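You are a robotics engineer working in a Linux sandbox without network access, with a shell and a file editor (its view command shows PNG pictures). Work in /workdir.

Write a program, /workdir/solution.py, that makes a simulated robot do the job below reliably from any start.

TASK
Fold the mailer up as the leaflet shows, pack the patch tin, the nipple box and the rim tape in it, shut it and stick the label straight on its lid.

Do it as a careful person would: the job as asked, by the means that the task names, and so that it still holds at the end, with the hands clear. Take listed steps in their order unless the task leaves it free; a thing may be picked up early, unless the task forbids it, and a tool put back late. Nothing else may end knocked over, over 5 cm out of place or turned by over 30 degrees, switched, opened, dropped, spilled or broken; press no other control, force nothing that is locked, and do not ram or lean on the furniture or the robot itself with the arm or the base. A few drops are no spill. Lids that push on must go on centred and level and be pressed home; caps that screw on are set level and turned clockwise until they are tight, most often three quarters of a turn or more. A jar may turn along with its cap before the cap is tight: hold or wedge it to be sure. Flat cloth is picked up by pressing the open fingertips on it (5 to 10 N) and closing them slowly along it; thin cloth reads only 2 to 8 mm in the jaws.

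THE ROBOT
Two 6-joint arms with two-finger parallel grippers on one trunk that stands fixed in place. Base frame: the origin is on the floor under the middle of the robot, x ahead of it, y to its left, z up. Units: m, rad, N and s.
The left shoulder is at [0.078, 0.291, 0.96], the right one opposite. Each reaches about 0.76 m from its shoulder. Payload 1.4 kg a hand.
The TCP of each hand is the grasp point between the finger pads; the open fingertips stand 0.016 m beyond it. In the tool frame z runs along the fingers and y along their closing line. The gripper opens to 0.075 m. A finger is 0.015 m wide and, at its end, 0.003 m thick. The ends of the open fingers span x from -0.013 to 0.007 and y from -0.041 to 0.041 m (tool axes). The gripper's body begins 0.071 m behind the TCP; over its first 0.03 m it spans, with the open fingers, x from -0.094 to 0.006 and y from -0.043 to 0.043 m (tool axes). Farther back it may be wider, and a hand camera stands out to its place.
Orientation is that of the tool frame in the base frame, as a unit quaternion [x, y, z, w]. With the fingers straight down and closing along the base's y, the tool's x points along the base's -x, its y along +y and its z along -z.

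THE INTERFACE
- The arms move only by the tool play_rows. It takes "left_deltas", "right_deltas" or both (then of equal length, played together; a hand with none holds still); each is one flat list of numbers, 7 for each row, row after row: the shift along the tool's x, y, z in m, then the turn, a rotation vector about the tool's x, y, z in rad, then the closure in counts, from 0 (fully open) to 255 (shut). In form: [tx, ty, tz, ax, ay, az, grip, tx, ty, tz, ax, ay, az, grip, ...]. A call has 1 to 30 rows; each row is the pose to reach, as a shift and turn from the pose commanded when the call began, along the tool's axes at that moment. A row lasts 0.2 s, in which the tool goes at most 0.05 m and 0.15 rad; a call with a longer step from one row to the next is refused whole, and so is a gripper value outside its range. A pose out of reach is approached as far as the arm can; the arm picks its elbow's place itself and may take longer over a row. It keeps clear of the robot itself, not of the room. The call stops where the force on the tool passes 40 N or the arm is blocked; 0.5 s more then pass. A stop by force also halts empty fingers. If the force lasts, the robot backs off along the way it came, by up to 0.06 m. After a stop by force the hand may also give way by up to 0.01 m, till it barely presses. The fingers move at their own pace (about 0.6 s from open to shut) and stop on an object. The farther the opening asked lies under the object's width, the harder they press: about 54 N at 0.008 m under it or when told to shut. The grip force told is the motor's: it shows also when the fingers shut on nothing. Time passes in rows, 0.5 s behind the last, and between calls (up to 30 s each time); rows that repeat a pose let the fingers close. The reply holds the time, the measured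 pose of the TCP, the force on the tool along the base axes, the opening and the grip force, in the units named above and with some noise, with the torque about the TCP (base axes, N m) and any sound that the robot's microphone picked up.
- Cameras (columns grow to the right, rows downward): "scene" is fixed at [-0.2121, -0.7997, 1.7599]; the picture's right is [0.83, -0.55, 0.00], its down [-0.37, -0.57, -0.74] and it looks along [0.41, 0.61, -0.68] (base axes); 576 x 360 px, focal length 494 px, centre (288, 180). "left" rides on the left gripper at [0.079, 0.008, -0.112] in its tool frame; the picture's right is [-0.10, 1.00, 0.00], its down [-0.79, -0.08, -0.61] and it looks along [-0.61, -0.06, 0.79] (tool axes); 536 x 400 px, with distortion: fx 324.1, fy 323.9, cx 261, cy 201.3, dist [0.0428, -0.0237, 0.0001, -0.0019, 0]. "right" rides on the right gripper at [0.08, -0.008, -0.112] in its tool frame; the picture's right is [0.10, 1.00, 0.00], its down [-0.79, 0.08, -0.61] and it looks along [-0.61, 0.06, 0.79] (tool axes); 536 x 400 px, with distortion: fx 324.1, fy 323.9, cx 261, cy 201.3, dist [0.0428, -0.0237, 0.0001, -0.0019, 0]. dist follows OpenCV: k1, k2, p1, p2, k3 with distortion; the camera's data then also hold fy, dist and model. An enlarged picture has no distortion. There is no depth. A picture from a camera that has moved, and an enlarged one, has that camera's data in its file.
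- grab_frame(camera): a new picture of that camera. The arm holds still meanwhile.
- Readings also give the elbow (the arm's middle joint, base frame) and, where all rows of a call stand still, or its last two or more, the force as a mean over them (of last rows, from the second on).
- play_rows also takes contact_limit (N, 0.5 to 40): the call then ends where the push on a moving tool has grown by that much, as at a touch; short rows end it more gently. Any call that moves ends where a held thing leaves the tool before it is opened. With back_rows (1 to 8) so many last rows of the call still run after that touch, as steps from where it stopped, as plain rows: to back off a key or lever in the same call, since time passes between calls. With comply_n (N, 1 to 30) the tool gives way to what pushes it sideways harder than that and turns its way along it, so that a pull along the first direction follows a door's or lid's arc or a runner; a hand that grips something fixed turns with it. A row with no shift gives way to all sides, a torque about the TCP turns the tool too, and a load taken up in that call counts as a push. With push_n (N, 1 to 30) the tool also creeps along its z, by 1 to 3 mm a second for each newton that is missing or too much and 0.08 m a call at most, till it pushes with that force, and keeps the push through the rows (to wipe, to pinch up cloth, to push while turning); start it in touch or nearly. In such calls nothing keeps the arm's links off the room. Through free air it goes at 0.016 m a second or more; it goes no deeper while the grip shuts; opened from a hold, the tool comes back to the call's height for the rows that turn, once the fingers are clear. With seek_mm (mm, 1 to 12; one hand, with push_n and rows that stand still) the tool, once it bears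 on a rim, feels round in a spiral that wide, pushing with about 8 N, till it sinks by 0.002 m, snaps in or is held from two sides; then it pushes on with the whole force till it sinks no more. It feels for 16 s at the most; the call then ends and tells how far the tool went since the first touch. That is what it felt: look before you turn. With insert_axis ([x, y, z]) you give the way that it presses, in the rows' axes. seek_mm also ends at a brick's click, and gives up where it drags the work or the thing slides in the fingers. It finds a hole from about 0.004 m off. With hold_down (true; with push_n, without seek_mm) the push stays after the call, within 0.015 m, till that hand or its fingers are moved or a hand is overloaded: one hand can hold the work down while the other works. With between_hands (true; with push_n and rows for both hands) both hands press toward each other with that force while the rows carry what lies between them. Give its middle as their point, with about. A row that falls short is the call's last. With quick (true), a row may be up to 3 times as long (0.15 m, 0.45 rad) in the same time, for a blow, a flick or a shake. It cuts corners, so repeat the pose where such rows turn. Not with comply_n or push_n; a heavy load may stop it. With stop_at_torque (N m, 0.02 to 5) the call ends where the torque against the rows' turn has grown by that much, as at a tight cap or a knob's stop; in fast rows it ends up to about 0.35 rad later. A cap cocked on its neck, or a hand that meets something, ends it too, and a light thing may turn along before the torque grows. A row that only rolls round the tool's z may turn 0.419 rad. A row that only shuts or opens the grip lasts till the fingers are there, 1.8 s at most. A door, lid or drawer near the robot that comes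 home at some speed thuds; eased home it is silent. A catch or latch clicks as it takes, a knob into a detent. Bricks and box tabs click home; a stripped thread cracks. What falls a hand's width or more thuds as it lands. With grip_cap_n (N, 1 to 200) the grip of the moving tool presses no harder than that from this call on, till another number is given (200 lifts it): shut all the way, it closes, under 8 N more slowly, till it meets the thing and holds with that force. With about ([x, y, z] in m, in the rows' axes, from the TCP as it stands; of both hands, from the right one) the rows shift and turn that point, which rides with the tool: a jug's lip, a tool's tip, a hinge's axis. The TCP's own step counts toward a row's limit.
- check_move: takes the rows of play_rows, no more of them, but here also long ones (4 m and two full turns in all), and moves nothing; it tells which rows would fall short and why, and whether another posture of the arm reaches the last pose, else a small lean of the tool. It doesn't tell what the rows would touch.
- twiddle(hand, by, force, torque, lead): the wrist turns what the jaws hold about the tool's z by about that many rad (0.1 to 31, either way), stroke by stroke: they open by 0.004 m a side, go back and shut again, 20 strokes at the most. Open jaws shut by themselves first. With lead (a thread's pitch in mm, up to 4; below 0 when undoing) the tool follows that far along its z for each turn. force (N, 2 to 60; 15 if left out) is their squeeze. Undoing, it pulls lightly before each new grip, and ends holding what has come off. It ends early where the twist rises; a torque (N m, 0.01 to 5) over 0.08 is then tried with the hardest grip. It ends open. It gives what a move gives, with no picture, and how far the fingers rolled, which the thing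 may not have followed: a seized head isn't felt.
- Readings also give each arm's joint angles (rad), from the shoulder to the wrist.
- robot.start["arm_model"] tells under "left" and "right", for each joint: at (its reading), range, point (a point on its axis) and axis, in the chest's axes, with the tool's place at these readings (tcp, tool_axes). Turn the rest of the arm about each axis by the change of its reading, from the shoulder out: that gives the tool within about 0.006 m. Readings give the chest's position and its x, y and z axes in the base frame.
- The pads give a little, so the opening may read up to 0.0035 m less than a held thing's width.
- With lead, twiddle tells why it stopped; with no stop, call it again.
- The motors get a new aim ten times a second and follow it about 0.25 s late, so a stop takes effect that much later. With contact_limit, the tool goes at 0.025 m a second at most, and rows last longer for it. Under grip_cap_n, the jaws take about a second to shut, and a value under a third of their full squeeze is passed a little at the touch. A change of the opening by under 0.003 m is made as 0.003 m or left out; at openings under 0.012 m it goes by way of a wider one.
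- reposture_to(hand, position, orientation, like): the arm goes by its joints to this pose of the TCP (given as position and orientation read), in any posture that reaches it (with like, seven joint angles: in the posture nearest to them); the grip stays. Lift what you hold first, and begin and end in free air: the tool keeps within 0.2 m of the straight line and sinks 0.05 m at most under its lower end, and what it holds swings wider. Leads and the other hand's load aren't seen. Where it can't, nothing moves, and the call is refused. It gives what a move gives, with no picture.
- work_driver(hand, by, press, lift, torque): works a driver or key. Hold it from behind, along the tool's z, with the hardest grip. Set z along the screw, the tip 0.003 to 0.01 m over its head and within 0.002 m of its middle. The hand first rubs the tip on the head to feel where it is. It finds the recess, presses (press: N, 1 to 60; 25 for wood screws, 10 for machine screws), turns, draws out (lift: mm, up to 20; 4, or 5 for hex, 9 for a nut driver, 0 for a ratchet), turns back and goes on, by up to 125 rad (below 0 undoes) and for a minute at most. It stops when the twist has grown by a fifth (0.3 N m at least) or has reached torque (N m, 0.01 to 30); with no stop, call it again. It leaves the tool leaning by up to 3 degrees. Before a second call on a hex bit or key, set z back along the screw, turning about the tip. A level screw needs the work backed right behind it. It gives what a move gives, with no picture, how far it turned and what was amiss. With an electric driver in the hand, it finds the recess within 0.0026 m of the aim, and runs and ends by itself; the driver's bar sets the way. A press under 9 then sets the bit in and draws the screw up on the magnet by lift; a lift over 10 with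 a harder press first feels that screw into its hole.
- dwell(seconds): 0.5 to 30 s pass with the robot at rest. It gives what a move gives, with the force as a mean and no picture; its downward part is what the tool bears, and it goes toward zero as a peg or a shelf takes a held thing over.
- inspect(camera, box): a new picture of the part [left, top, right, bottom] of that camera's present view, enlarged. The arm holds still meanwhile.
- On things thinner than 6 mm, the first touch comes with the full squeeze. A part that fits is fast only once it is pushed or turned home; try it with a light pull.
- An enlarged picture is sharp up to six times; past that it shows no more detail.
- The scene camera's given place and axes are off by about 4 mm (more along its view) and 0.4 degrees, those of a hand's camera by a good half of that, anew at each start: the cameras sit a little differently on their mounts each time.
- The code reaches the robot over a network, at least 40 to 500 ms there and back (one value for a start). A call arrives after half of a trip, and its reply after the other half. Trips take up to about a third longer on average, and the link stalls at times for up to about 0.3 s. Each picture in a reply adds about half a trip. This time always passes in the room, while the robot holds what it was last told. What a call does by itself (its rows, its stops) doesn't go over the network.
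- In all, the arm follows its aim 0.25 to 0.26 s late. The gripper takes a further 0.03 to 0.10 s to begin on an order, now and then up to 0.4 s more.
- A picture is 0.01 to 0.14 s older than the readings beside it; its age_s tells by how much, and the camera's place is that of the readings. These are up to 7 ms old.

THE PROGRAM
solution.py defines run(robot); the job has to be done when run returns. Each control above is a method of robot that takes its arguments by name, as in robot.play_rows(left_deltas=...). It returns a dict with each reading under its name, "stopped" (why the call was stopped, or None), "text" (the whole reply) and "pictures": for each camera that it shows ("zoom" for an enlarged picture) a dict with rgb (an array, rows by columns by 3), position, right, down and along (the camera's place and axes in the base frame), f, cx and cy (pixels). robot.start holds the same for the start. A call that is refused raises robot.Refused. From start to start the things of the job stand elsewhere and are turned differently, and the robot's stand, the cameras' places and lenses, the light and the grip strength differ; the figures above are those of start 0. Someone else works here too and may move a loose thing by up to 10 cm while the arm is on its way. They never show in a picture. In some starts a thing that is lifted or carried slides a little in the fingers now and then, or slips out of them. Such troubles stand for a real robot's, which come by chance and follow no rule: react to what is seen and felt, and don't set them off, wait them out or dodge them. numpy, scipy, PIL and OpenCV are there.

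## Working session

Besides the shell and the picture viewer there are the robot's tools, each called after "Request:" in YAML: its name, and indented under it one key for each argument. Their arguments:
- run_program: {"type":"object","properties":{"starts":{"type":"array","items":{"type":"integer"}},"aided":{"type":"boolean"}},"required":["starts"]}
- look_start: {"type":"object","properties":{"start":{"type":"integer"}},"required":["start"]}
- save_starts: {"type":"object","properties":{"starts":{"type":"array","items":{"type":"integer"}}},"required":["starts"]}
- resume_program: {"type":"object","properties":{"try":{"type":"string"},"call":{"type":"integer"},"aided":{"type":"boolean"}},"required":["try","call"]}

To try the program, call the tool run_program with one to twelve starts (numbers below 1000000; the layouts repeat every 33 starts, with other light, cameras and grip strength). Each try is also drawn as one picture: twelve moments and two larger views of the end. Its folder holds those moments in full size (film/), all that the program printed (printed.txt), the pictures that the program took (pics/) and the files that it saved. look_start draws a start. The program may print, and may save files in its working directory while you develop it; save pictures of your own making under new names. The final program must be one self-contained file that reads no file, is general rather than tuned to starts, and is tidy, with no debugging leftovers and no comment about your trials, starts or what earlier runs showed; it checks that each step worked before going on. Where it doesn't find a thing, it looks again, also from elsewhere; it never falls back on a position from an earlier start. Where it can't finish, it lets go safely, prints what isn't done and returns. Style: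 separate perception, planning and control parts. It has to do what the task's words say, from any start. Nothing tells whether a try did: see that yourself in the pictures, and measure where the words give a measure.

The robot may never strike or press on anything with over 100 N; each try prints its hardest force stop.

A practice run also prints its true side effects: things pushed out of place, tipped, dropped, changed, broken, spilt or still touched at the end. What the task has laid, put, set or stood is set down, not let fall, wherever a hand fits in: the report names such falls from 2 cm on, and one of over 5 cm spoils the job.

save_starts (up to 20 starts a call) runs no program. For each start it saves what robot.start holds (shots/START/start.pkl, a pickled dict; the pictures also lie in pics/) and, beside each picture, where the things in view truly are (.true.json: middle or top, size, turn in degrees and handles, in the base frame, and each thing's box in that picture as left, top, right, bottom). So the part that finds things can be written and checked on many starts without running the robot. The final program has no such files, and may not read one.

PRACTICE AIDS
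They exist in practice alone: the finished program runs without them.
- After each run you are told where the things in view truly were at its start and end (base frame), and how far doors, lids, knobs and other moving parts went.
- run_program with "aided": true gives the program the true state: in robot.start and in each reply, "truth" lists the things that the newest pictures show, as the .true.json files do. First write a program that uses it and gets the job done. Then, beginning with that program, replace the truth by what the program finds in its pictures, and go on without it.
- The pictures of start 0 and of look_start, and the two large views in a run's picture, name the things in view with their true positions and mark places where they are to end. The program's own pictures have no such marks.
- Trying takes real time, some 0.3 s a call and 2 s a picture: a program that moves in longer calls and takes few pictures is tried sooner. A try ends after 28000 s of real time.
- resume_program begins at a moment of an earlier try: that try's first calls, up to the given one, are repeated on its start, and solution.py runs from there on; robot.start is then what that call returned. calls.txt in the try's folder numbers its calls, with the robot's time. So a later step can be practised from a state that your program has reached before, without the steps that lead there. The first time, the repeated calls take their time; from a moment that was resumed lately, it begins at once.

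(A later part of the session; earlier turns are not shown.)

```bash
cd /workdir && cat p/j_job.py p/l_steps.py p/z_run.py
```

```text
# ---------------------------------------------------------------- the job

class Bench:
    """What is known of the bench, and the moves and looks that all steps share."""

    def __init__(self, robot):
        self.rig = Rig(robot)
        self.eyes = Eyes(self.rig)
        self.space = Space(TABLE)
        self.planner = Planner(self.space, self.rig.arms)
        self.mailer = self.label = self.holder = None
        self.firm, self.spares = {}, spares()

    def others(self, arm):
        other = self.rig.other(arm)
        return arm_points(other, other.aim_q, other.opening)

    def obstacles(self):
        return np.vstack([self.space.fixed()] + ([self.mailer.points()] if self.mailer else []))

    def go(self, arm, T, opening=None, insist=True):
        """Takes a hand through free air to a pose; if it insists, an idle hand that bars the way goes high up first."""
        route = partial(self.space.route, arm, arm.solve(T), max(arm.opening, opening or 0), self.obstacles())
        try:
            legs = route(self.others(arm))
        except Trouble:
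            if not insist or self.holder not in (None, arm):
                raise
            self.rest(self.rig.other(arm), True)
            legs = route(self.others(arm))
        self.rig.swing(arm, legs, opening)

    def rest(self, arm, high=False):
        """Takes a hand out of the way: high up, or to where it sees the mailer."""
        eye = self.eyes.wide.T[:3, 3]
        T = rest_pose(arm, eye, MIDDLE) if high else watch_pose(self.space, arm, eye, self.mailer, self.others(arm))
        distance, angle = gap(arm.aim, T)
        if distance > 0.03 or angle > 0.1:
            self.go(arm, T, insist=not high)
        self.rig.realign(arm)
        if arm.opening < 0.045:
            self.rig.grip(arm, OPEN)

    def rest_both(self, high=False):
        for arm in sorted(self.rig.arms, key=lambda arm: arm.aim[2, 3] + arm.sign * arm.aim[1, 3]):
            self.rest(arm, high)

    def track(self):
        views = [self.eyes.scene(self.mailer.points(), 0.04)] + [self.eyes.hand(arm) for arm in self.rig.arms]
        return Track(self.mailer, views, self.firm)

    def look(self, *worked):
        """Measures the mailer anew; `worked` are the creases that were bent since the last look."""
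        lost = False
        for _ in range(4):
            self.rest_both(lost)
            track, guess = self.track(), self.mailer
            mailer = track.shape(CREASES if lost else worked)
            lost = track.share(PANELS) < 0.33
            if not lost:
                self.mailer = mailer
                if gap(mailer.T, guess.T)[0] < 0.035:
                    return
        raise Trouble("the mailer is lost from sight")

    def confirm(self):
        """Makes sure that the mailer still lies where it was seen."""
        distance, angle = gap(self.track().fit.mailer.T, self.mailer.T)
        if distance > 0.012 or angle > 0.12:
            raise Trouble("the mailer has been moved")

    def seek_blank(self):
        """The flat blank as the scene camera sees it, and that view. Failing its own, a hand's view tells it where to look."""
        for arm in (None, *self.rig.arms):
            blank = Mailer(find_blank(self.eyes.hand(arm) if arm else self.eyes.scene(MIDDLE, 0.04)))
            wide = self.eyes.scene(blank.points(), 0.04)
            fit = Fit(blank, [wide], doubts(0.03, 4), (25, 16, 10, 6, 4, 3, 2, 2))
            if fit.found.sum() > 0.4 * fit.expected.sum():
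                return fit.mailer, wide
        raise Trouble("the mailer's blank is not in sight")

    def calibrate(self, blank):
        """Finds both arms' errors from how the hands see the blank in many postures; gives the blank's true pose."""
        arms, T = self.rig.arms, blank.T
        sightings, fingertips = {arm: [] for arm in arms}, {}
        for arm in arms:
            tips = []
            for viewpoint in survey_poses(self.space, arm, blank.T, self.others(arm), 7):
                self.go(arm, viewpoint, OPEN)
                view = self.eyes.hand(arm)
                seen = sight_blank(view, blank.bent({}, T), len(sightings[arm]) < 3)
                tips.append(sight_fingertips(view, arm.mount))
                fingertips[arm] = np.ma.median(np.ma.masked_invalid(tips), 0).filled(np.nan)
                if seen:
                    sightings[arm].append((view, *seen))
                    T = adjust(arms, sightings, fingertips, T)
            self.rest(arm, True)
        return T if all(len(found) > 3 for found in sightings.values()) else None

    def survey(self):
        """Finds the blank and, from how the cameras see it, the errors of both arms and of the scene camera."""
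        self.rest_both(True)
        blank, _ = self.seek_blank()
        for _ in range(3):
            before, T = blank.T, self.calibrate(blank)
            blank, wide = self.seek_blank()
            if T is not None and gap(before, blank.T)[0] < 0.004:
                self.mailer = Mailer(T)
                self.space.front = self.mailer.points()[:, 0].min()
                return self.eyes.correct_scene(wide, Fit(self.mailer, [wide], doubts(), (20, 14, 9, 6, 4, 3, 2, 2)).cameras[0])
            for arm in self.rig.arms:
                arm.errors = arm.usual_errors()
        raise Trouble("the hands' cameras do not make the blank out")

    def scout(self):
        """Looks over both sides of the table for the spares, the label and what else must not be touched."""
        views, found = [], {name: [] for name in PATTERNS}
        for arm in self.rig.arms:
            middle = vec(0.44, 0.35 * arm.sign, TABLE)
            side = [self.eyes.scene(middle + grid((-0.24, 0.24), (-0.27, 0.27), (0, 0.1)).T)]
            for y in (0.24, 0.4, 0.58):
                self.go(arm, scout_pose(self.space, arm, vec(0.42, y * arm.sign, TABLE), self.obstacles(), self.others(arm)), OPEN)
                side.append(self.eyes.hand(arm))
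            self.rest(arm, True)
            for (name, pattern), view in itertools.product(PATTERNS.items(), side):
                T, score = pattern.find([view], pattern.area(middle, (0.24, 0.28)))
                found[name] += [(score + (view is not side[0]), T)] * int(score > SURE)
            views += side
        self.scouted = views  # dev
        for name, candidates in found.items():
            print("scout", name, [(T[:2, 3] * 1000, round(float(score), 2)) for score, T in candidates])  # dev
            if candidates:
                self.note(name, max(candidates, key=lambda pair: pair[0])[1])
        driver = find_driver(views)
        if driver is not None:
            self.space.things["driver"] = driver_points(driver)
        for name in PATTERNS:
            if not found[name]:
                self.locate(name, pose(self.row().mean(0)) if name in self.spares and len(self.row()) else None)
        self.space.things["tray"] = tray_points(self.row())

    def row(self):
        """The places of the spares that have been seen."""
        return np.array([spare.T[:3, 3] for spare in self.spares.values() if spare.T is not None])

    def note(self, name, top):
        """Takes note of where the top of a spare or the label was seen."""
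        if name == "label":
            self.label, self.space.things["feeder"] = top, feeder_points(top)
        else:
            self.spares[name].lies(top)
            self.space.things[name] = self.spares[name].points()

    def overlook(self, target, slant=(0, 0), arm=None):
        """The view of a hand that goes above the target."""
        arm = arm or max(self.rig.arms, key=lambda arm: arm.sign * target[1])
        if self.holder is None:
            self.rest(self.rig.other(arm))
        self.go(arm, overlook_pose(self.space, arm, target, slant, self.obstacles(), self.others(arm)), OPEN)
        return self.eyes.hand(arm)

    def sight_label(self, raised=0, arm=None):
        """The label's pose on the lid, and its score. The mailer in the same picture tells how the camera is off."""
        goal = label_place(self.mailer)
        view, pattern = self.overlook(goal[:3, 3], arm=arm), laid_label(goal[2, 3], raised)
        fit = Fit(self.mailer, [view], doubts(0.004, 1.5))
        view.T = self.mailer.T @ inv(fit.mailer.T) @ view.T @ twist(fit.cameras[0])
        keepview(view, "laid")  # dev
        return pattern.find([view], pattern.area(goal[:3, 3], 0.04), goal)

    def haunts(self, pattern, last):
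        """Where to look for a thing: where it was, where the scene camera suggests, in the mailer, and all over the table."""
        if last is not None:
            yield last[:3, 3]
        self.rest_both(high=True)
        yield pattern.find([self.eyes.scene()], pattern.area((0.45, 0), (0.27, 0.6)))[0][:3, 3]
        yield self.mailer.T[:3, 3]
        yield from grid((0.3, 0.52), (-0.4, -0.15, 0.15, 0.4), [TABLE]).T

    def locate(self, name, last):
        """Finds a spare or the label from close above; as shiny things glare, from more than one side if need be."""
        pattern = PATTERNS[name]
        for spot in self.haunts(pattern, last):
            for slant in ((0, 0), (0.35, 0), (0.1, 0.3), (0.1, -0.3)):
                view = self.overlook(vec(*spot[:2], pattern.height), slant)
                view.hide(self.mailer.raised(), 0.002)
                T, score = pattern.find([view], pattern.area(spot, 0.16))
                keepview(view, "locate"); print("locate", name, T[:2, 3] * 1000, "%.0f %.2f" % (heading(T), score))  # dev
                if score > SURE and norm((T[:3, 3] - spot)[:2]) < 0.05:
                    return self.note(name, T)
                spot = T[:3, 3] if score > SURE else spot
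        raise Trouble(f"the {name} is not in sight")


class Job(Hands):
    """The steps of the leaflet. Each is repeated until the cameras show that it is done."""

    def attempt(self, work):
        """Does a piece of work. After a mishap it frees the hands, looks at the mailer and tells what went wrong."""
        try:
            work()
            return ""
        except Trouble as trouble:
            print("TROUBLE", trouble)  # dev
            self.let_go()
            self.look()
            return f" ({trouble})"

    def until(self, failure, done, work, tries=4):
        cause = ""
        for _ in range(tries):
            if done():
                return
            cause = self.attempt(work) or cause
        if not done():
            raise Trouble(failure + cause)

    def pinch_up(self, failure, done, plan, wish):
        margins = [3 * MM, 1.5 * MM, 4.5 * MM, 0, 6 * MM, 2 * MM, 4 * MM, -MM]
        self.until(failure, done, lambda: self.pinch(self.planned(plan, wish), margins.pop(0)), len(margins))

    def raise_front(self):
        wish = 0.38, 0.02
        self.pinch_up("the front wall does not come off the table", lambda: self.mailer["front"] > 13, Planner.front_start, wish)
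        self.until("the front wall does not stay up", lambda: self.mailer["front"] > 76,
                   lambda: self.sweep(self.planned(Planner.front_sweep, wish), 5, 25))

    def raise_back(self):
        wish = 0.33, 0.03

        def raised(planner, mailer):
            ears = sorted(BACK_EARS, key=lambda name: -mailer[name])
            return first(planner.back_raise(mailer, ear) for ear in ears if mailer[ear] > 13 or mailer["back"] > 20)

        self.pinch_up("no back ear comes off the table",
                      lambda: max(self.mailer[ear] for ear in BACK_EARS) > 13 or self.mailer["back"] > 20, Planner.back_start, wish)
        self.until("the back wall does not stay up", lambda: self.mailer["back"] > 70, lambda: self.lead(self.planned(raised, wish), 8, 50), 7)

    def turn_ears_in(self):
        for ear in BACK_EARS + FRONT_EARS:
            self.until("an ear does not stay in", lambda: self.mailer[ear] > 62,
                       lambda: self.sweep(self.planned(partial(Planner.ear_sweep, ear=ear), (0.37, 0.02)), 1, 2))

    def fold_side(self, side):
        plan = Planner.side_lift if self.mailer["outer", side] < 25 else Planner.side_roll
        self.roll(self.planned(partial(plan, side=side), (0.38, 0.02 * side)))

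    def raise_sides(self):
        for side in SIDES:
            self.until("a side wall does not come up", lambda: self.mailer["outer", side] > 25, partial(self.fold_side, side))

    def roll_sides(self):
        for side in SIDES:
            self.rig.clicks = 0
            self.until("a side wall does not click home", lambda: self.rig.clicks and self.mailer["outer", side] > 76,
                       partial(self.fold_side, side), 6)
            self.firm |= finished(side)
            self.mailer = self.mailer.bent(self.firm)
        self.firm |= {"front": 89, "back": 90}
        self.mailer = self.mailer.bent(self.firm)

    def pack(self):
        for spare in self.spares.values():
            self.until(f"the {spare.name} is not in the mailer", partial(self.packed, spare), partial(self.fetch, spare), 6)
            self.space.things.pop(spare.name, None)

    def packed(self, spare):
        """Tells whether the spare was last seen in the mailer, clear of where the wings and the flap will be."""
        items(self)  # dev
        within = inside(PACKING_ROOM, apply(inv(self.mailer.T), spare.points())[:, :2])
        return within.all() or (within.any() and not self.planner.pack(self.mailer, spare))

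    def fetch(self, spare):
        """Puts a spare in its slot and looks at it there; one that lies awkwardly for that is first laid down anew."""
        wish = 0.36, -0.03
        self.locate(spare.name, spare.T)
        try:
            stroke = self.planned(partial(Planner.pack, spare=spare), wish)
        except NoRoom:
            stroke = self.planner.turn_spare(self.mailer, spare, self.mailer.bent({}, shift(*wish, self.mailer.T[2, 3]) @ turn(EZ, -90)))
        laid = self.transfer(stroke, spare)
        self.look()
        self.locate(spare.name, laid)

    def crease_lid(self):
        wish = 0.385, -0.11
        for side in SIDES:
            wing = "wing", side
            self.until("a wing does not fold", lambda: self.mailer[wing] > 30,
                       lambda: self.lead(self.planned(partial(Planner.wing_fold, wing=wing), wish), 1))
            self.until("a wing does not stay folded", lambda: self.mailer[wing] > 78,
                       lambda: self.crimp(self.planned(partial(Planner.crimp, wing=wing), wish)))
        self.until("the flap does not fold", lambda: self.mailer["flap"] > 42, lambda: self.lead(self.planned(Planner.flap_fold, wish), 3))

    def shut(self):
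        """Shuts the lid at a place where the label can then be put on."""
        self.locate("label", self.label)
        self.rest_both()
        self.until("the lid does not stay shut", lambda: self.mailer["lid"] > 76,
                   lambda: self.tuck(self.planned(partial(Planner.last_tuck, label=self.label), (0.38, 0.02))))
        self.firm |= SHUT
        self.mailer = self.mailer.bent(self.firm)

    def stick_label(self):
        def take():
            self.locate("label", self.label)
            self.rest_both()
            stroke = self.planner.labelling(self.mailer, self.label)
            if not stroke:
                raise Trouble("the hands find no way to take the label")
            self.peel(stroke)
            laid.append(self.lay(stroke))
            self.release(stroke)

        def rub():
            self.tap(self.planned(lambda planner, mailer: planner.rubbing(mailer, mailer.T @ on_lid), (0.38, 0.02)))
            laid.clear()

        laid = []
        self.until("the label does not get onto the lid", lambda: laid, take, 3)
        on_lid = inv(self.mailer.T) @ laid[0]
        self.until("the label is not pressed on", lambda: not laid, rub, 3)
        self.look()
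        goal, (seen, score) = label_place(self.mailer), self.sight_label()
        lshot(self, "end", goal[:3, 3]); print("label", untwist(inv(goal) @ seen) * [1e3, 1e3, 1e3, 0, 0, 57.3], "%.2f" % score)  # dev
        if score < SURE or gap(seen, goal)[0] > 0.015 or gap(seen, goal)[1] > 0.1:
            raise Trouble("the label does not sit straight on the lid")


def run(robot):
    job = Job(robot)
    steps = [("find the things", job.survey), ("find the things", job.scout), ("raise the front wall", job.raise_front),
             ("raise the back wall", job.raise_back), ("turn the ears in", job.turn_ears_in), ("raise the side walls", job.raise_sides),
             ("roll the side walls", job.roll_sides), ("pack the spares", job.pack), ("fold the wings and the flap", job.crease_lid), ("shut the lid", job.shut),
             ("stick the label on", job.stick_label)]
    for index, (_, step) in enumerate(steps):
        try:
            step()
        except (Trouble, robot.Refused) as trouble:
            print(f"Stopped: {trouble}. Not done: {', '.join(dict.fromkeys(name for name, _ in steps[index:]))}.")
            break
    with contextlib.suppress(Trouble, robot.Refused):
        job.let_go()
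        job.rest_both(high=True)
```

```bash
cd /workdir && cat dev.py off.py ed.py x/f1.py x/r3.py cl.sh t_c.py
```

```text
import pickle, time
np.set_printoptions(precision=1, suppress=True, linewidth=200)
exec(open('/workdir/truth.py').read())
class Spy:
    def __init__(self, robot):
        self._r = robot; self.start = robot.start; self.Refused = robot.Refused; self.n = 0; self.truth = {}; self.last = []; self.t = 0
        self._note(robot.start)
    def _note(self, r):
        if r.get("pictures") and r.get("truth") is not None:
            self.last = r["truth"]
            for t in self.last: self.truth[t["name"]] = t
        self.t = r.get("time", self.t)
        for t in r.get("truth") or []:
            if t["name"] == "mailer" and not r.get("pictures"):
                with open("trace.txt", "a") as f: builtins.print(self.n, t["centre"], t["yaw"], t["tilt"], " ".join(f"{tag(crease_of(x['name']))}={x['now']:.0f}" for x in r["truth"] if "now" in x and x["name"].startswith("mailer") and abs(x["now"]) > 2), file=f)
    def __getattr__(self, name):
        def call(**kw):
            r = getattr(self._r, name)(**kw); self.n += 1; self._note(r)
            if r.get("stopped") and name != "check_move": print(f"  [{self.n}] stopped:", r["stopped"])
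            if name in ("play_rows", "reposture_to", "dwell"):
                for l in r["text"].split("\n"):
                    if not l.startswith(("left_", "right_", "time:", "chest ", "left joints allow", "right joints allow", "stopped", "stops so far")): print(f"  [{self.n}] TEXT", l[:300])
            return r
        return call
def freeze(o, seen=None):
    seen = {} if seen is None else seen
    if id(o) in seen: return ("@", id(o))
    if isinstance(o, Spy) or type(o).__name__ == "Dummy": return ("robot",)
    if type(o).__name__ in globals() and hasattr(o, "__dict__") and not isinstance(o, type):
        seen[id(o)] = o
        return ("obj", id(o), type(o).__name__, freeze(o.__dict__, seen))
    if isinstance(o, dict): return ("dict", [(freeze(k, seen), freeze(v, seen)) for k, v in o.items()])
    if isinstance(o, (list, tuple)): return (type(o).__name__, [freeze(v, seen) for v in o])
    return ("val", o)
def thaw(f, robot, seen=None):
    seen = {} if seen is None else seen
    k = f[0]
    if k == "@": return seen[f[1]]
    if k == "robot": return robot
    if k == "val": return f[1]
    if k == "obj":
        cls = globals()["Job" if f[2] in ("Bench",) and "Job" in globals() else f[2]]
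        o = seen[f[1]] = cls.__new__(cls); o.__dict__.update(thaw(f[3], robot, seen)); return o
    if k == "dict": return {thaw(a, robot, seen): thaw(b, robot, seen) for a, b in f[1]}
    return (list if k == "list" else tuple)(thaw(v, robot, seen) for v in f[1])
def save(b, name, quiet=False):
    wide = b.eyes.wide; b.eyes.wide = View.__new__(View); b.eyes.wide.__dict__.update({k: v for k, v in wide.__dict__.items() if k in ("T", "f", "centre", "dist", "size")})
    pickle.dump((b.rig.robot.n, freeze(b)), open(name + ".pkl", "wb")); b.eyes.wide = wide
    if not quiet: print("SAVED", name, "after call", b.rig.robot.n, "t=%.0f" % b.rig.robot.t)
def restore(robot, path):
    n, f = pickle.load(open(path if path[0] == "/" else "/workdir/runs/" + path, "rb")); robot.n = n
    return thaw(f, robot)
NSHOT = [0]
def shot(b, label, at=None, w=0.2, arm=None):
    """Picture for me; returns the true mailer."""
    NSHOT[0] += 1
    at = place(b.mailer.T, np.array([0, 0, 0.04]) if at is None else np.array(at) * MM)
    v = b.eyes.hand(arm) if arm else b.eyes.scene(at[None], w * 0.62)
    cv2.imwrite(f"s{NSHOT[0]:02d}_{label}.png", v.rgb[:, :, ::-1])
    t = true_mailer(b.rig.robot.last, b.mailer)
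    listed = {crease_of(x["name"]) for x in b.rig.robot.last if "now" in x}
    print(f"  [{b.rig.robot.n}] {label}: true", " ".join(f"{tag(c)}={t[c]:.0f}" for c in CREASES if c in listed and abs(t[c]) > 2), show(t, 999))
    return t
def state(b, arm, label="", point=TIP):
    Mi = inv(b.mailer.T); tip = lambda T: place(Mi @ T, point) * 1e3
    print(f"  [{b.rig.robot.n}] {label} {arm.side[0]} tip", tip(arm.at), "aim-at", tip(arm.aim) - tip(arm.at), "F", Mi[:3, :3] @ arm.force, "w %.1f sq %.0f" % (arm.width * 1e3, arm.squeeze))
def pack_view(v):
    d = dict(v.__dict__); d.pop("tan"); d.pop("warmth"); d["rgb"] = cv2.imencode(".png", v.rgb)[1]; d["hidden"] = cv2.imencode(".png", v.hidden)[1]; return d
def unpack_view(d):
    v = View.__new__(View); v.__dict__.update(d); v.rgb = cv2.imdecode(d["rgb"], 1); v.hidden = cv2.imdecode(d["hidden"], 0)
    red, _, blue = cv2.split(cv2.GaussianBlur(v.rgb.astype(np.float32), (0, 0), 0.7)); v.tan, v.warmth = red - blue, (red - blue) / (red + 10); return v
MISFIT = [0]; AID = False; VERBOSE = False; SHOTS = True
def keepview(v, label):
    NSHOT[0] += 1; cv2.imwrite(f"s{NSHOT[0]:02d}_{label}.png", v.rgb[:, :, ::-1]); pickle.dump(pack_view(v), open(f"s{NSHOT[0]:02d}_{label}.view", "wb"))
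def lshot(b, label, P, arm=None, w=0.09):
    NSHOT[0] += 1
    v = b.eyes.hand(arm) if arm else b.eyes.scene(P[None], w)
    cv2.imwrite(f"s{NSHOT[0]:02d}_{label}.png", v.rgb[:, :, ::-1])
    t = [t for t in b.rig.robot.last if t["name"] == "label"]
    if t and not arm:
        t = t[0]; Mi = inv(b.mailer.T)
        print("  ", label, "true label", place(Mi, t["centre"]) * 1e3, "yaw %.1f" % wrap(t["yaw"] - heading(b.mailer.T)), t["tilt"], t["foot_top_z"])
def _wrap(cls, name, after=None, before=None):
    f = getattr(cls, name)
    def g(self, *a, **k):
        if before: before(self, *a, **k)
        r = f(self, *a, **k)
        if after: after(self, r, *a, **k)
        return r
    setattr(cls, name, g)
LAST = {}
def _tracked(b, r): LAST["track"], LAST["guess"] = r, b.mailer
def _before_look(b, *w): b.rig.robot.truth = {}
def _looked(b, r, *worked):
    spy, guess, track = b.rig.robot, LAST["guess"], LAST["track"]; NSHOT[0] += 1
    cv2.imwrite(f"s{NSHOT[0]:02d}_look.png", track.views[0].rgb[:, :, ::-1])
    true = {crease_of(x["name"]): x["now"] for x in spy.truth.values() if "now" in x and x["name"].startswith("mailer")}
    pickle.dump(([pack_view(v) for v in track.views], guess.__dict__, b.mailer.__dict__, true, worked), open(f"s{NSHOT[0]:02d}_look.look", "wb"))
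    wrong = {c: v for c, v in true.items() if abs(v - b.mailer[c]) > 6 and c not in b.firm}
    print(f"[{spy.n}] t={spy.t:.0f} s{NSHOT[0]}:", show(b.mailer.bent(dict.fromkeys(b.firm, 0)), 3), "%.2f" % track.share(PANELS), "WRONG " + " ".join(f"{tag(c)}={v:.0f}" for c, v in wrong.items()) if wrong else "")
    if AID: b.mailer = b.mailer.bent({c: v for c, v in true.items() if c not in b.firm})
    if SHOTS: save(b, "s%02d" % NSHOT[0], True)
def _waited(rig, r, seconds):
    b = LAST.get("job")
    if b and seconds >= 2 and SHOTS: shot(b, "wait")
_wrap(Bench, "track", _tracked); _wrap(Bench, "look", _looked, _before_look); _wrap(Rig, "wait", _waited)
for _n in ("shove", "pinch", "sweep", "lead", "roll", "crimp", "tuck", "transfer", "peel", "tap"):
    _wrap(Hands, _n, None, lambda b, s, *a, _n=_n, **k: tell(_n, s))
def begin(robot):
    b = LAST["job"] = Job(Spy(robot)); b.survey(); print("misfit %.2f" % MISFIT[0]); b.scout()
    pickle.dump(([pack_view(v) for v in b.scouted], b.space.things), open("scout.views", "wb")); b.scouted = None
    return b
def auto(robot, *paths):
    def off(p):
        b = restore(Spy(robot), p + ".pkl")
        return sum(norm(arm.linkage.forward(arm.q)[0][:3, 3] - robot.start[arm.side + "_position"]) for arm in b.rig.arms)
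    path = min(paths, key=off); print("from", path, "%.4f" % off(path))
    b = LAST["job"] = restore(Spy(robot), path + ".pkl"); b.planner = Planner(b.space, b.rig.arms); NSHOT[0] = 0
    return b
def layout(n):
    import json
    out = {}
    for c in ("scene", "left", "right"):
        d = json.load(open(f"/workdir/shots/{n % 33}/pics/000_{c}.true.json"))
        for t in (d if isinstance(d, list) else d["things"]): out[t["name"]] = t
    return list(out.values())
def keep(b, name):
    b.eyes.scene(b.mailer.points()); save(b, name)
def desc(s): return '%s %s %s room %.0f' % (s.arm.side, tag(s.panel), [round(v, 3) if abs(v) < 1 else round(v) for v in s.x.tolist()], s.room * 1e3)
def tell(what, s): print(what, desc(s), "| " + desc(s.hold) if s.hold else "", show(s.shapes[-1], 999) if gap(s.shapes[0].T, s.shapes[-1].T)[0] > 0.005 else "")
import builtins, traceback
def print(*a, **k):
    with open("log.txt", "a") as f: builtins.print(*a, **k, file=f)
def guarded(f):
    def run(robot):
        t0 = time.time()
        try: f(robot)
        except Exception as e: print(traceback.format_exc()[-900:]); builtins.print("FAILED", repr(e))
        builtins.print("real %.0f s, cpu %.0f s" % (time.time() - t0, time.process_time()))
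    return run

def items(b):
    for n in ("rim tape", "nipple box", "patch tin"):
        t = b.rig.robot.truth.get(n)
        if t: print("   ", n, place(inv(b.mailer.T), t["centre"]) * 1e3, "yaw %.0f" % wrap(t["yaw"] - heading(b.mailer.T), 180), "tilt", t["tilt"])
def steps(b, first=None):
    names = ["raise_front", "raise_back", "turn_ears_in", "raise_sides", "roll_sides", "pack", "crease_lid", "shut", "stick_label"]
    for name in names[names.index(first or names[0]):]:
        print("==", name); getattr(b, name)(); builtins.print(name, end=" ")
    b.rest_both(); print("== DONE"); builtins.print("DONE")
BOX = {"front": 89, "back": 90, **{(k, s): v for s in SIDES for k, v in (("front ear", 90), ("back ear", 90), ("outer", 90), ("top", 80), ("inner", 100))}}
def _took(rig, r, reply):
    b = LAST.get("job")
    if b and b.mailer and (("short by" in reply["text"]) or (reply.get("stopped") and "passed its limit" in reply["stopped"])):
        for arm in rig.arms: state(b, arm, "STOP")
        shot(b, "STOP", w=0.4)
_wrap(Rig, "take", _took)
def rep(b, stroke, l):
    if b.rig.robot.last:
        side = stroke.panel[1]; b.eyes.scene(place(b.mailer.T, vec(0, 0, 0.04))[None], 0.12); t = true_mailer(b.rig.robot.last, b.mailer)
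        l = "%-8s o %.1f t %.1f b %.1f" % (l, t["outer", side], t["top", side], t["top", side] + t["inner", side])
    state(b, stroke.arm, l)
import glob, pickle, sys, time, json
for f in sorted(glob.glob("/workdir/p/[a-y]_*.py")): exec(open(f).read())
np.set_printoptions(precision=3, suppress=True, linewidth=200)
class Dummy:
    def __init__(s, n=3): s.start = pickle.load(open(f'/workdir/shots/{n}/start.pkl', 'rb')); s.n = 0
exec(open('/workdir/dev.py').read()); del print; np.set_printoptions(precision=3)
import tools
def pic(p): return View(tools.load(p))
def truth_of(n):
    out={}
    for c in ('scene','left','right'):
        d=json.load(open(f'/workdir/shots/{n}/pics/000_{c}.true.json'))
        for t in (d if isinstance(d,list) else d['things']): out[t['name']]=t
    return list(out.values())
def sub(f, a, b, n=1):
    f = f if "/" in f or f.endswith(".py") else __import__("glob").glob(f"/workdir/p/{f}_*.py")[0]
    s = open(f).read(); assert s.count(a) >= 1, (f, a); assert n == 0 or s.count(a) == 1, ("many", f, a); open(f, 'w').write(s.replace(a, b))
def cut(f, a, z, b):
    f = f if "/" in f or f.endswith(".py") else __import__("glob").glob(f"/workdir/p/{f}_*.py")[0]
    s = open(f).read(); i = s.index(a); j = s.index(z, i + 1) if z else len(s); open(f, 'w').write(s[:i] + b + s[j:])

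@guarded
def run(robot):
    b = begin(robot); b.look(); steps(b)

@guarded
def run(robot):
    b = auto(robot, "089_start8/s35", "089_start12/s29", "079_start4/s28"); b.rig.wait(0.5)
    for arm in b.rig.arms: arm.trail = []
    b.rest_both()
    b.roll_sides()
#!/bin/bash
# compact log: cl.sh run start from-regex [width]
./lg.sh $1 "$2" . 400 | sed -n "/${3:-.}/,\$p" | grep -v '^scout\|^misfit\|^driver\|^TROUBLE stopped' | sed -E 's/ room ([0-9]+)/ r\1/g; s/(at [0-9]+)\.[0-9],(-?[0-9]+)\.[0-9],(-?[0-9]+)\.[0-9]/\1,\2,\3/; s/: true//; s/stopped: stopped in //; s/the force on the tool passed its limit at/F/; s/ (o|t|i|w|fe|be)[LR]=-?[0-9]( |$)/ /g; s/ (o|t|i|w|fe|be)[LR]=-?[0-9]( |$)/ /g; s/, /,/g; s/ +/ /g' | cut -c1-${4:-150}
exec(open('/workdir/off.py').read())
b=restore(Dummy(),'028_start3/placed.pkl'); L,R=b.rig.arms; b.space.things={}
for a in (L,R): a.aim_q=a.solve(pose([0.22,0.42*a.sign,0.99],axes(-EZ,-EX)))
def M(x,y,yaw,ang={}): return Mailer(shift(x,y,0.7315)@turn(EZ,yaw-90.)).bent(ang)
POSES=[(0.36,0,0),(0.38,0,0),(0.33,0.05,-12),(0.36,0.09,3),(0.37,0.05,6),(0.35,0.04,-9)]
def why(options,arms=None,top=2):
    for arm in arms or (L,R):
        res=[]
        for st in options:
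            tot=np.ones(len(st.stations[0][1])); parts=[]
            for stage,T,op,sh in st.stations:
                q=arm.solve(T); card=sh.parted(st.touched)[1]; card=card[card[:,2]>0.735]
                p=np.stack([arm.linkage.room(q)*0.12,b.space.own_margin(arm,q,T,op),b.space.arm_margin(arm,q,T,op,card),b.space.arm_margin(arm,q,T,op,sh.parted(st.touched)[0],False)]); parts.append(p)
            parts=np.array(parts); tot=parts.min((0,1))
            for i in np.argsort(-tot)[:top]: res.append((tot[i],st,i,parts[:,:,i]))
        for t,st,i,p in sorted(res,key=lambda r:-r[0])[:top]:
            k,j=np.unravel_index(p.argmin(),p.shape); q=arm.solve(st.stations[k][1][i]); lim=np.minimum(q-arm.linkage.limits[:,0],arm.linkage.limits[:,1]-q); lim[2]=min(lim[2],(q[2]-.25)/2); lim[4]-=.15
            print('    ',arm.side,tag(st.touched[0]),(np.array([g[i] for g in st.grips])).round() if hasattr(st,'grips') else i,'%.0f'%(t*1e3),['joint%d'%lim.argmin(),'table/stand','card','touched'][j],'at',st.stations[k][0],show(st.stations[k][3])[12:], '| mins',(p.min(0)*1e3).round())
b.planner=PL=Planner(b.space,b.rig.arms); b.space.front=0.2
def say(f,*a):
    t0=time.time(); s=f(*a)
    print('  ',desc(s) if s else 'none','| '+desc(s.hold) if s and s.hold else '','%.1fs'%(time.time()-t0)); return s
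def near(st,i,arm):
    for stage,T,op,sh in st.stations:
        best=(9,)
        for n in PANELS:
            if n in st.touched: continue
            P=sh.parted([n])[0]; P=P[P[:,2]>0.735]
            if not len(P): continue
            l=apply(inv(T[i]),P); d=np.minimum(body_distance(l,op),finger_distance(l,op)); k=d.argmin()
            if d[k]<best[0]: best=(d[k],tag(n),(l[k]*1e3).round(),(place(inv(sh.T),P[k])*1e3).round())
        print(stage,'%.0f'%(best[0]*1e3),best[1:],'tip',(place(inv(sh.T)@T[i],TIP)*1e3).round())
def why(make,bounds,arm,other=None):
    s=search(b.space,arm,make,bounds,other); explain(s,other); return s
def explain(s,other=None):
    arm=s.arm; rows=[]
    for stage,T,op,sh in zip(s.stages,s.poses,s.openings,s.shapes):
        q=arm.solve(T); lim=np.minimum(q-arm.linkage.limits[:,0],arm.linkage.limits[:,1]-q); lim[2]=min(lim[2],(q[2]-.25)/2); lim[4]-=.15
        c=[(arm.linkage.room(q)*0.12-1e-6,'joint%d'%lim.argmin()),(b.space.own_margin(arm,q,T,op),'own')]
        for n in PANELS:
            P=sh.parted([n])[0]; t=n in s.strokes.touched; P=P if t else P[P[:,2]>0.735]
            if len(P): c.append((b.space.arm_margin(arm,q,T,op,P,not t),tag(n)))
        for n,P in b.space.things.items(): c.append((b.space.arm_margin(arm,q,T,op,P),n))
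        if other is not None: c.append((b.space.arm_margin(arm,q,T,op,other)-0.018,'other'))
        c.sort(); rows+=[(v,f'{n}@{stage}{len(rows)//2}') for v,n in c[:2]]
    seen={}
    for v,n in sorted(rows): seen.setdefault(n.split('@')[0],f'{n} {v*1e3:.0f}')
    print('   ',desc(s),'cost %.3f'%np.broadcast_to(s.strokes.cost,len(s.strokes.stations[0][1]))[s.index],list(seen.values())[:4])
```

```bash
cd /workdir && cat p/f_see.py
```

```text
# ---------------------------------------------------------------- perception: pictures and the mailer's edges

class View:
    """A picture and its camera."""

    def __init__(self, picture):
        self.rgb = np.asarray(picture["rgb"])
        u, _, vt = np.linalg.svd(np.stack([picture["right"], picture["down"], picture["along"]], 1))
        self.T = pose(picture["position"], u @ vt)
        self.f = np.array([picture["f"], picture.get("fy", picture["f"])])
        self.centre = np.array([picture["cx"], picture["cy"]]) - 0.5
        self.dist = np.array(picture.get("dist", np.zeros(5)), float)
        self.size = np.array(self.rgb.shape[1::-1])
        red, _, blue = cv2.split(cv2.GaussianBlur(self.rgb.astype(np.float32), (0, 0), 0.7))
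        self.tan, self.warmth = red - blue, (red - blue) / (red + 10)
        self.hidden = np.zeros(self.rgb.shape[:2], np.uint8)
        self.doubt = np.r_[[0.001] * 3, [0.003] * 3]

    def project(self, P, T=None):
        T = self.T if T is None else T
        Q = (P - T[:3, 3]) @ T[:3, :3]
        x, y = np.moveaxis(Q[..., :2] / np.maximum(Q[..., 2:], 1e-3), -1, 0)
        k1, k2, p1, p2, k3 = self.dist
        r2 = np.minimum(x * x + y * y, 1.6)
        grow = 1 + r2 * (k1 + r2 * (k2 + r2 * k3))
        return vec(x * grow + 2 * p1 * x * y + p2 * (r2 + 2 * x * x), y * grow + p1 * (r2 + 2 * y * y) + 2 * p2 * x * y) * self.f + self.centre

    def rays(self, pixels):
        K = np.array([[self.f[0], 0, self.centre[0]], [0, self.f[1], self.centre[1]], [0, 0, 1]])
        flat = cv2.undistortPoints(np.reshape(pixels, (-1, 1, 2)).astype(float), K, self.dist)[:, 0]
        return (vec(*flat.T, 1) @ self.T[:3, :3].T).reshape(np.shape(pixels)[:-1] + (3,))

    def at_height(self, pixels, z):
        rays = self.rays(pixels)
        return self.T[:3, 3] + rays * (z - self.T[2, 3]) / rays[..., 2:]

    def cover(self, parts, spare):
        """A mask of where these convex things show."""
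        mask = np.zeros_like(self.hidden)
        for part in parts:
            depth = (part - self.T[:3, 3]) @ self.T[:3, 2]
            if (depth > 0.02).sum() > 2:
                hull = cv2.convexHull(np.clip(self.project(part[depth > 0.02]), -4000, 4000).astype(np.int32))
                cv2.fillConvexPoly(mask, hull, 1)
                cv2.polylines(mask, [hull], True, 1, int(np.clip(2 * spare * self.f[0] / depth.max(), 1, 60)))
        return mask

    def hide(self, parts, spare=0.004):
        """Marks where convex things stand in the way."""
        self.hidden |= self.cover(parts, spare)

    def shows(self, pixels):
        return ((pixels > 2) & (pixels < self.size - 3)).all(-1) & (sample(self.hidden, pixels, cv2.INTER_NEAREST) == 0)


def sample(image, pixels, how=cv2.INTER_LINEAR):
    count = int(np.prod(pixels.shape[:-1]))
    rows = np.zeros((count // 1024 + 1, 1024, 2), np.float32)
    rows.reshape(-1, 2)[:count] = np.clip(pixels.reshape(-1, 2), -1e4, 1e4)
    values = cv2.remap(image, rows, None, how, borderMode=cv2.BORDER_REPLICATE)
    return values.reshape((-1,) + image.shape[2:])[:count].reshape(pixels.shape[:-1] + image.shape[2:])


def trace_rims():
    """Samples of all panels' rims: panel, point and outward way in its frame, and the crease there (-1: a cut)."""
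    names, rims = list(PANELS), []
    for index, (name, panel) in enumerate(PANELS.items()):
        points, ways = rim_points(panel.shape, 0.005)
        outward = ways[:, ::-1] * [1, -1]
        if name == "base":
            for flip in grid(SIDES, SIDES).T:
                slot = rim_points(SLOT * flip, 0.005)
                points, outward = np.vstack([points, slot[0]]), np.vstack([outward, slot[1][:, ::-1] * [1, -1] * flip.prod()])
        points, outward, crease = panel.lift(points), panel.lift(outward), np.full(len(points), -1)
        for other, neighbour in PANELS.items():
            if other == panel.parent or neighbour.parent == name:
                beyond = apply(inv(neighbour.flat) @ panel.flat, points + 0.5 * MM * outward)[:, [0, 2]]
                crease[inside(neighbour.shape, beyond)] = CREASES.index(name if other == panel.parent else other)
        rims.append((np.full(len(points), names.index(name)), points, outward, crease))
    return [np.concatenate(column) for column in zip(*rims)]


def lineage(name):
    return [name] + lineage(PANELS[name].parent) if name != "base" else []


RIM_PANEL, RIM_POINT, RIM_OUTWARD, RIM_CREASE = trace_rims()
TURNS_WITH = np.array([[crease in lineage(name) for crease in CREASES] for name in PANELS])


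class Edges:
    """The mailer's edges as a camera at T should see them."""

    def __init__(self, mailer, view, T, panels=None):
        frames = np.array(list(mailer.frames().values()))
        eye = place(inv(frames), T[:3, 3])
        folded = np.r_[[abs(mailer[name]) > 25 for name in CREASES], True]
        keep = folded[RIM_CREASE]
        if panels is not None:
            keep &= np.isin(RIM_PANEL, panels)
        index = np.flatnonzero(keep)
        panel = RIM_PANEL[index]
        local = RIM_POINT[index] + EY * np.sign(eye[panel, 1:2]) * CARD / 2
        P, outward = place(frames[panel], local), place(frames[panel], local + MM * RIM_OUTWARD[index])
        along = place(frames[panel], local + MM * np.cross(EY, RIM_OUTWARD[index]))
        pixels = view.project(P, T)
        way = unit(view.project(along, T) - pixels)
        normal = way[:, ::-1] * [1, -1]
        spread = dot(normal, view.project(outward, T) - pixels)
        scale = view.f[0] * MM / norm(P - T[:3, 3])
        seen = view.shows(pixels) & ((P - T[:3, 3]) @ T[:3, 2] > 0.03) & (np.abs(spread) > 0.06 * scale)
        for i, other in enumerate(PANELS.values()):
            rel = apply(inv(frames[i]), outward)
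            ray = unit(eye[i] - rel)
            for face in SIDES:
                reach = (face * CARD / 2 - rel[:, 1]) / np.where(np.abs(ray[:, 1]) < 1e-6, 1e-6, ray[:, 1])
                test = np.flatnonzero(seen & (panel != i) & (reach > 0.3 * MM) & (reach < norm(eye[i] - rel)))
                seen[test] = ~inside(other.shape, (rel + reach[:, None] * ray)[test][:, [0, 2]])
        self.frames, self.panel, self.cut = frames, panel[seen], RIM_CREASE[index][seen] < 0
        self.P, self.pixels, self.normal, self.scale = P[seen], pixels[seen], (normal * np.sign(spread)[:, None])[seen], scale[seen]

    def strengths(self, view, offsets):
        """How much the picture looks like the card's end at these pixel offsets across each edge."""
        def across(image, step):
            return sample(image, self.pixels[:, None] + (offsets + step)[..., None] * self.normal[:, None])

        within, beyond = across(view.tan, -1), across(view.tan, 1)
        drop = (within - beyond) / (np.maximum(np.maximum(within, beyond), 0) + 25)
        shaded = np.clip((across(view.warmth, -1.5) / across(view.warmth, 1.5).clip(0.05) - 0.65) / 0.25, 0.3, 1)
        strength = np.maximum(drop, -drop * np.where(self.cut[:, None], shaded, 0.8)) * np.clip((within - 8) / 12, 0, 1)
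        return strength * view.shows(self.pixels[:, None] + offsets[..., None] * self.normal[:, None])

    def match(self, view, reach):
        """The likeliest true place of each edge within reach (px), and a weight for it."""
        offsets = np.linspace(-1, 1, 2 * int(np.clip(2 * reach.max(initial=1), 6, 40)) + 1) * (reach[:, None] + 1)
        strength = self.strengths(view, offsets)
        best = np.clip(np.argmax(strength * np.exp(-0.4 * (offsets / reach[:, None]) ** 2), 1), 1, offsets.shape[1] - 2)
        row = np.arange(len(best))
        a, b, c = (strength[row, best + k] for k in (-1, 0, 1))
        fine = np.clip(0.5 * (a - c) / (a - 2 * b + c - 1e-6), -1, 1) * (offsets[:, 1] - offsets[:, 0])
        return offsets[row, best] + fine, np.clip((b - 0.05) / 0.15, 0, 1) * np.where(self.cut, 1, 0.3)

    def score(self, view, slack):
        """How well the picture bears these edges out; each that is missing counts against them."""
        offsets = np.linspace(-1, 1, 7) * np.maximum(1, slack / MM * self.scale)[:, None]
        strength = self.strengths(view, offsets) * (1 - 0.3 * np.linspace(-1, 1, 7) ** 2)
        return float(((np.minimum(strength.max(1, initial=0), 0.3) - 0.08) * np.where(self.cut, 1, 0.5)).sum())


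def moved(mailer, x):
    """The mailer shifted by x[:2], turned by x[2] and folded further by the rest (all angles in rad)."""
    T = shift(*x[:2]) @ mailer.T @ turn(EZ, np.degrees(x[2]))
    return Mailer(T, {name: mailer[name] + np.degrees(change) for name, change in zip(CREASES, x[3:])})


class Fit:
    """Fits the mailer's pose and angles, and small errors of the cameras, to the edges in the views."""

    def __init__(self, guess, views, doubt, reaches=(6, 4, 3, 2, 1.5, 1.2, 1.2), cameras=None):
        count = 3 + len(CREASES)
        prior = 1 / np.concatenate([doubt] + [view.doubt for view in views]) ** 2
        x = np.zeros(len(prior))
        if cameras is not None:
            x[count:] = cameras
        for reach in reaches:
            mailer = moved(guess, x[:count])
            J, miss, weight, soft, panel = (np.concatenate(part) for part in zip(*[
                self.rows(mailer, view, x, count + 6 * i, reach) for i, view in enumerate(views)]))
            step = np.zeros(len(x))
            for _ in range(3):
                trust = weight / (1 + ((miss - J @ step) / soft) ** 2) ** 2
                self.information = (J.T * trust) @ J
                step = np.linalg.solve(self.information + np.diag(prior), J.T @ (trust * miss) - prior * x)
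            x += step
        self.mailer, self.cameras = moved(guess, x[:count]), x[count:].reshape(-1, 6)
        self.doubt = np.sqrt(np.diag(np.linalg.inv(self.information + np.diag(prior))))[:count]
        good = (weight > 0) & (np.abs(miss - J @ step) < 1.5 * soft)
        self.expected, self.found = (np.bincount(panel[which], minlength=len(PANELS)) for which in (slice(None), good))

    @staticmethod
    def rows(mailer, view, x, column, reach):
        T = view.T @ twist(x[column:column + 6])
        edges = Edges(mailer, view, T)
        P = edges.P
        miss, weight = edges.match(view, np.maximum(reach * edges.scale, 1.5))
        pull = np.stack([dot(view.project(P + 1e-5 * way, T) - edges.pixels, edges.normal) for way in np.eye(3)], 1) / 1e-5
        J = np.zeros((len(P), len(x)))
        J[:, :2], J[:, 2] = pull[:, :2], np.cross(P - mailer.T[:3, 3], pull)[:, 2]
        levers = np.cross(edges.frames[1:, :3, 2], P[:, None] - edges.frames[1:, :3, 3])
        J[:, 3:3 + len(CREASES)] = dot(levers, pull[:, None]) * TURNS_WITH[edges.panel]
        J[:, column:column + 6] = -np.c_[pull @ T[:3, :3], np.cross(P - T[:3, 3], pull) @ T[:3, :3]]
        noise = np.hypot(0.5, 0.6 * edges.scale)
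        return J, miss, weight / noise ** 2, np.maximum(0.6, 0.55 * reach * edges.scale), edges.panel


def doubts(shift_by=1e-6, turn_by=1e-4, fold_by=1e-4, folds=None):
    """Standard doubt of the mailer's place (m), heading and angles (degrees), in the order that Fit takes."""
    return np.r_[shift_by, shift_by, np.radians([turn_by] + [(folds or {}).get(name, fold_by) for name in CREASES])]


def likeliest_place(guess, views, span, swing):
    """The mailer at the place within this span (m) and swing (degrees) where blurred views bear its edges out best."""
    steps = np.arange(-span, span + 0.001, 0.008)
    x, y, angle = grid(steps, steps, np.arange(-swing, swing + 1, 3.0))
    places, total = shift(x, y) @ guess.T @ turn(EZ, angle), 0
    for view in views:
        edges = Edges(guess, view, view.T)
        some = np.flatnonzero(edges.cut)[::4]
        if len(some):
            soft = cv2.GaussianBlur(view.tan, (0, 0), 3 * np.median(edges.scale))
            pixels, step = view.project(apply(places @ inv(guess.T), edges.P[some])), 4 * (edges.normal * edges.scale[:, None])[some]
            within, beyond = sample(soft, pixels - step), sample(soft, pixels + step)
            total = total + (np.clip((within - beyond) / (np.maximum(within, beyond).clip(0) + 25), 0, 0.3) * view.shows(pixels)).sum(1)
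    return guess.bent({}, places[np.argmax(total)])


class Track:
    """Finds the mailer's place in the views. `firm` gives the angles of the creases that are locked in place."""

    def __init__(self, guess, views, firm):
        guess = guess.bent(firm)
        self.views, self.firm, self.doubt = views, firm, doubts(0.005, 2, 3, dict.fromkeys(firm, 0.5))
        self.fit = max((self.fitted(start) for start in (guess, likeliest_place(guess, views, 0.024, 9))), key=self.worth)
        if self.share(PANELS) < 0.5:
            self.fit = max(self.fit, self.fitted(likeliest_place(guess, views, 0.12, 45)), key=self.worth)

    def shape(self, worked):
        """The mailer with all its angles; `worked` are the creases whose angles were guessed only roughly."""
        for name in CREASES:
            if kind(name) != "top" and name not in self.firm and (name in worked or self.share([name]) < 0.45):
                self.scan(name, 0.5 if name in worked else 2.5)
        return self.fit.mailer.bent({name: np.clip(self.fit.mailer[name], *self.limits(name)) for name in CREASES} | self.firm)

    @staticmethod
    def limits(name):
        return -24 * (PANELS[name].parent != "base"), 92 if name == "lid" else 130

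    def fitted(self, mailer):
        return Fit(mailer, self.views, self.doubt, (7, 5, 3, 2, 1.5, 1.2))

    def score(self, mailer, slack):
        return sum(Edges(mailer, view, view.T @ twist(error)).score(view, slack) for view, error in zip(self.views, self.fit.cameras))

    def worth(self, fit):
        return sum(Edges(fit.mailer, view, view.T @ twist(error)).score(view, 0.0015) for view, error in zip(self.views, fit.cameras))

    def share(self, names):
        """How much of these panels' edges was found where it should be."""
        index = [list(PANELS).index(name) for name in names]
        return (self.fit.found[index].sum() + 5) / (self.fit.expected[index].sum() + 5)

    def scan(self, name, lead):
        """Tries a crease at all angles, and takes another one if that is better by the lead."""
        mailer, creases = self.fit.mailer, [name] + [("top", name[1])] * (kind(name) == "inner")
        angles = np.arange(-12, 100, 2.0) if len(creases) > 1 else np.arange(*self.limits(name), 4.0)
        shapes = [mailer.bent(dict.fromkeys(creases, angle)) for angle in angles]
        scores = np.array([self.score(shape, 0.003) for shape in shapes]) - 0.02 * np.abs(angles - mailer[name])
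        for index in np.argsort(-scores)[:2]:
            if abs(angles[index] - self.fit.mailer[name]) > 3:
                other = self.fitted(shapes[index])
                if self.worth(other) > self.worth(self.fit) + lead + 0.02 * (abs(angles[index] - mailer[name]) - abs(self.fit.mailer[name] - mailer[name])):
                    self.fit = other


def sight_blank(view, blank, rough):
    """A camera's pose in the flat blank's frame and the root of that measurement's weight, or None."""
    view.doubt = np.r_[[0.02] * 3, [0.06] * 3]
    leads = grid((-0.05, 0, 0.05), (-0.05, 0, 0.05)).T if rough else [(0, 0)]
    fits = [Fit(blank, [view], doubts(), (20, 14, 9, 6, 4, 2.5, 1.5, 1.2), np.r_[0, 0, 0, lead, 0]) for lead in leads]
    fit = max(fits, key=lambda fit: fit.found.sum())
    if fit.found.sum() < max(60, 0.5 * fit.expected.sum()):
        return None
    spread = 2 * np.linalg.inv(fit.information[-6:, -6:] + np.eye(6)) + np.diag([0.0003 ** 2] * 3 + [0.0012 ** 2] * 3)
    return inv(blank.T) @ view.T @ twist(fit.cameras[0]), np.linalg.cholesky(np.linalg.inv(spread)).T


# The corners of the open fingers that stand out most in a hand's own picture (tool frame).
TIP_CORNERS = np.array([[5.7, 38.75, 15.5], [5.7, -38.75, 15.5]]) * MM


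def sight_fingertips(view, mount):
    """Pixels of the open fingertips; nan where one does not stand out from its background."""
    tips = []
    for guess in view.project(TIP_CORNERS, mount):
        pixels = guess + np.stack(np.meshgrid(np.arange(-22, 22, 0.25), np.arange(-22, 30, 0.25)), -1)
        light = cv2.GaussianBlur(sample(view.rgb.max(2).astype(np.float32), pixels), (0, 0), 2)
        dark, bright = np.percentile(light[-20:], 10), np.percentile(light[:100], 30)
        _, labels = cv2.connectedComponents((light < (dark + bright) / 2).astype(np.uint8))
        finger = pixels[labels == np.bincount(labels[-1], labels[-1] > 0).argmax()]
        top = finger[finger[:, 1] < finger[:, 1].min() + 3]
        sharp = bright > 2 * dark + 15 and np.ptp(top[:, 0]) < 9 and top[:, 1].min() > guess[1] - 20
        tips.append([top[:, 0].mean(), top[:, 1].min()] if sharp else [np.nan, np.nan])
    return np.array(tips)


def find_blank(view):
    """The rough pose of the flat blank in a wide view."""
    cell, low = 0.006, np.array([-0.15, -0.75])
    points = vec(*np.meshgrid(low[0] + cell * np.arange(220), low[1] + cell * np.arange(250), indexing="ij"), TABLE + CARD)
    pixels = view.project(points)
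    r, g, b = np.moveaxis(sample(view.rgb, pixels).astype(np.float32) + 8, -1, 0)
    known = view.shows(pixels) & (np.maximum(r, g) > 70)
    warmth = (r - b) / r
    split = np.mean(np.percentile(warmth[known], (30, 93)))
    card = (np.clip((warmth - split) / 0.06, -1, 1) * known).astype(np.float32)
    cells = vec(*np.meshgrid(*[cell * np.arange(-57, 58)] * 2, indexing="ij"), 0)
    blank = np.any([inside(panel.shape, apply(inv(panel.flat), cells)[..., [0, 2]]) for panel in PANELS.values()], 0).astype(np.uint8)
    ring = cv2.dilate(blank, np.ones((7, 7))) - blank
    pattern = (blank / blank.sum() - ring / ring.sum()).astype(np.float32)
    found = []
    for angle in np.arange(0, 360, 3.0):
        fit = cv2.matchTemplate(card, cv2.warpAffine(pattern, cv2.getRotationMatrix2D((57, 57), angle, 1), (115, 115)), cv2.TM_CCORR)
        _, score, _, (j, i) = cv2.minMaxLoc(fit)
        found.append((score, shift(*(low + cell * np.array([i + 57, j + 57])), TABLE + CARD / 2) @ turn(EZ, angle)))
    return max(found, key=lambda pair: pair[0])[1]


def adjust(arms, sightings, fingertips, blank):
    """Fits the arms' errors and the blank's place to the sightings of the blank and of the fingertips."""
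    n = len(ERROR_MEAN)

    def placed(x):
        return shift(*x[:2]) @ blank @ turn(EZ, np.degrees(x[2]))

    def misses(x):
        out = [x[-3:] / 0.05]
        for i, arm in enumerate(arms):
            errors = x[i * n:(i + 1) * n]
            out.append((errors - arm.usual_errors()) / ERROR_SPREAD)
            if sightings[arm]:
                views, seen, weights = zip(*sightings[arm])
                cameras = arm.camera(np.array([view.q for view in views]), errors)
                out.append((np.array(weights) @ untwist(inv(placed(x[-3:]) @ np.array(seen)) @ cameras)[..., None]).ravel())
                tips = views[0].project(TIP_CORNERS, arm.mount @ twist(errors[6:12]))
                out.append(np.nan_to_num(tips - fingertips[arm]).ravel() / 0.6)
        return np.concatenate(out)

    x, left_over = settle(misses, np.r_[arms[0].errors, arms[1].errors, 0, 0, 0], 3.0)
    for i, arm in enumerate(arms):
        arm.errors = x[i * n:(i + 1) * n]
    MISFIT[0] = np.sqrt(np.mean(left_over ** 2))  # dev
    return placed(x[-3:])
```

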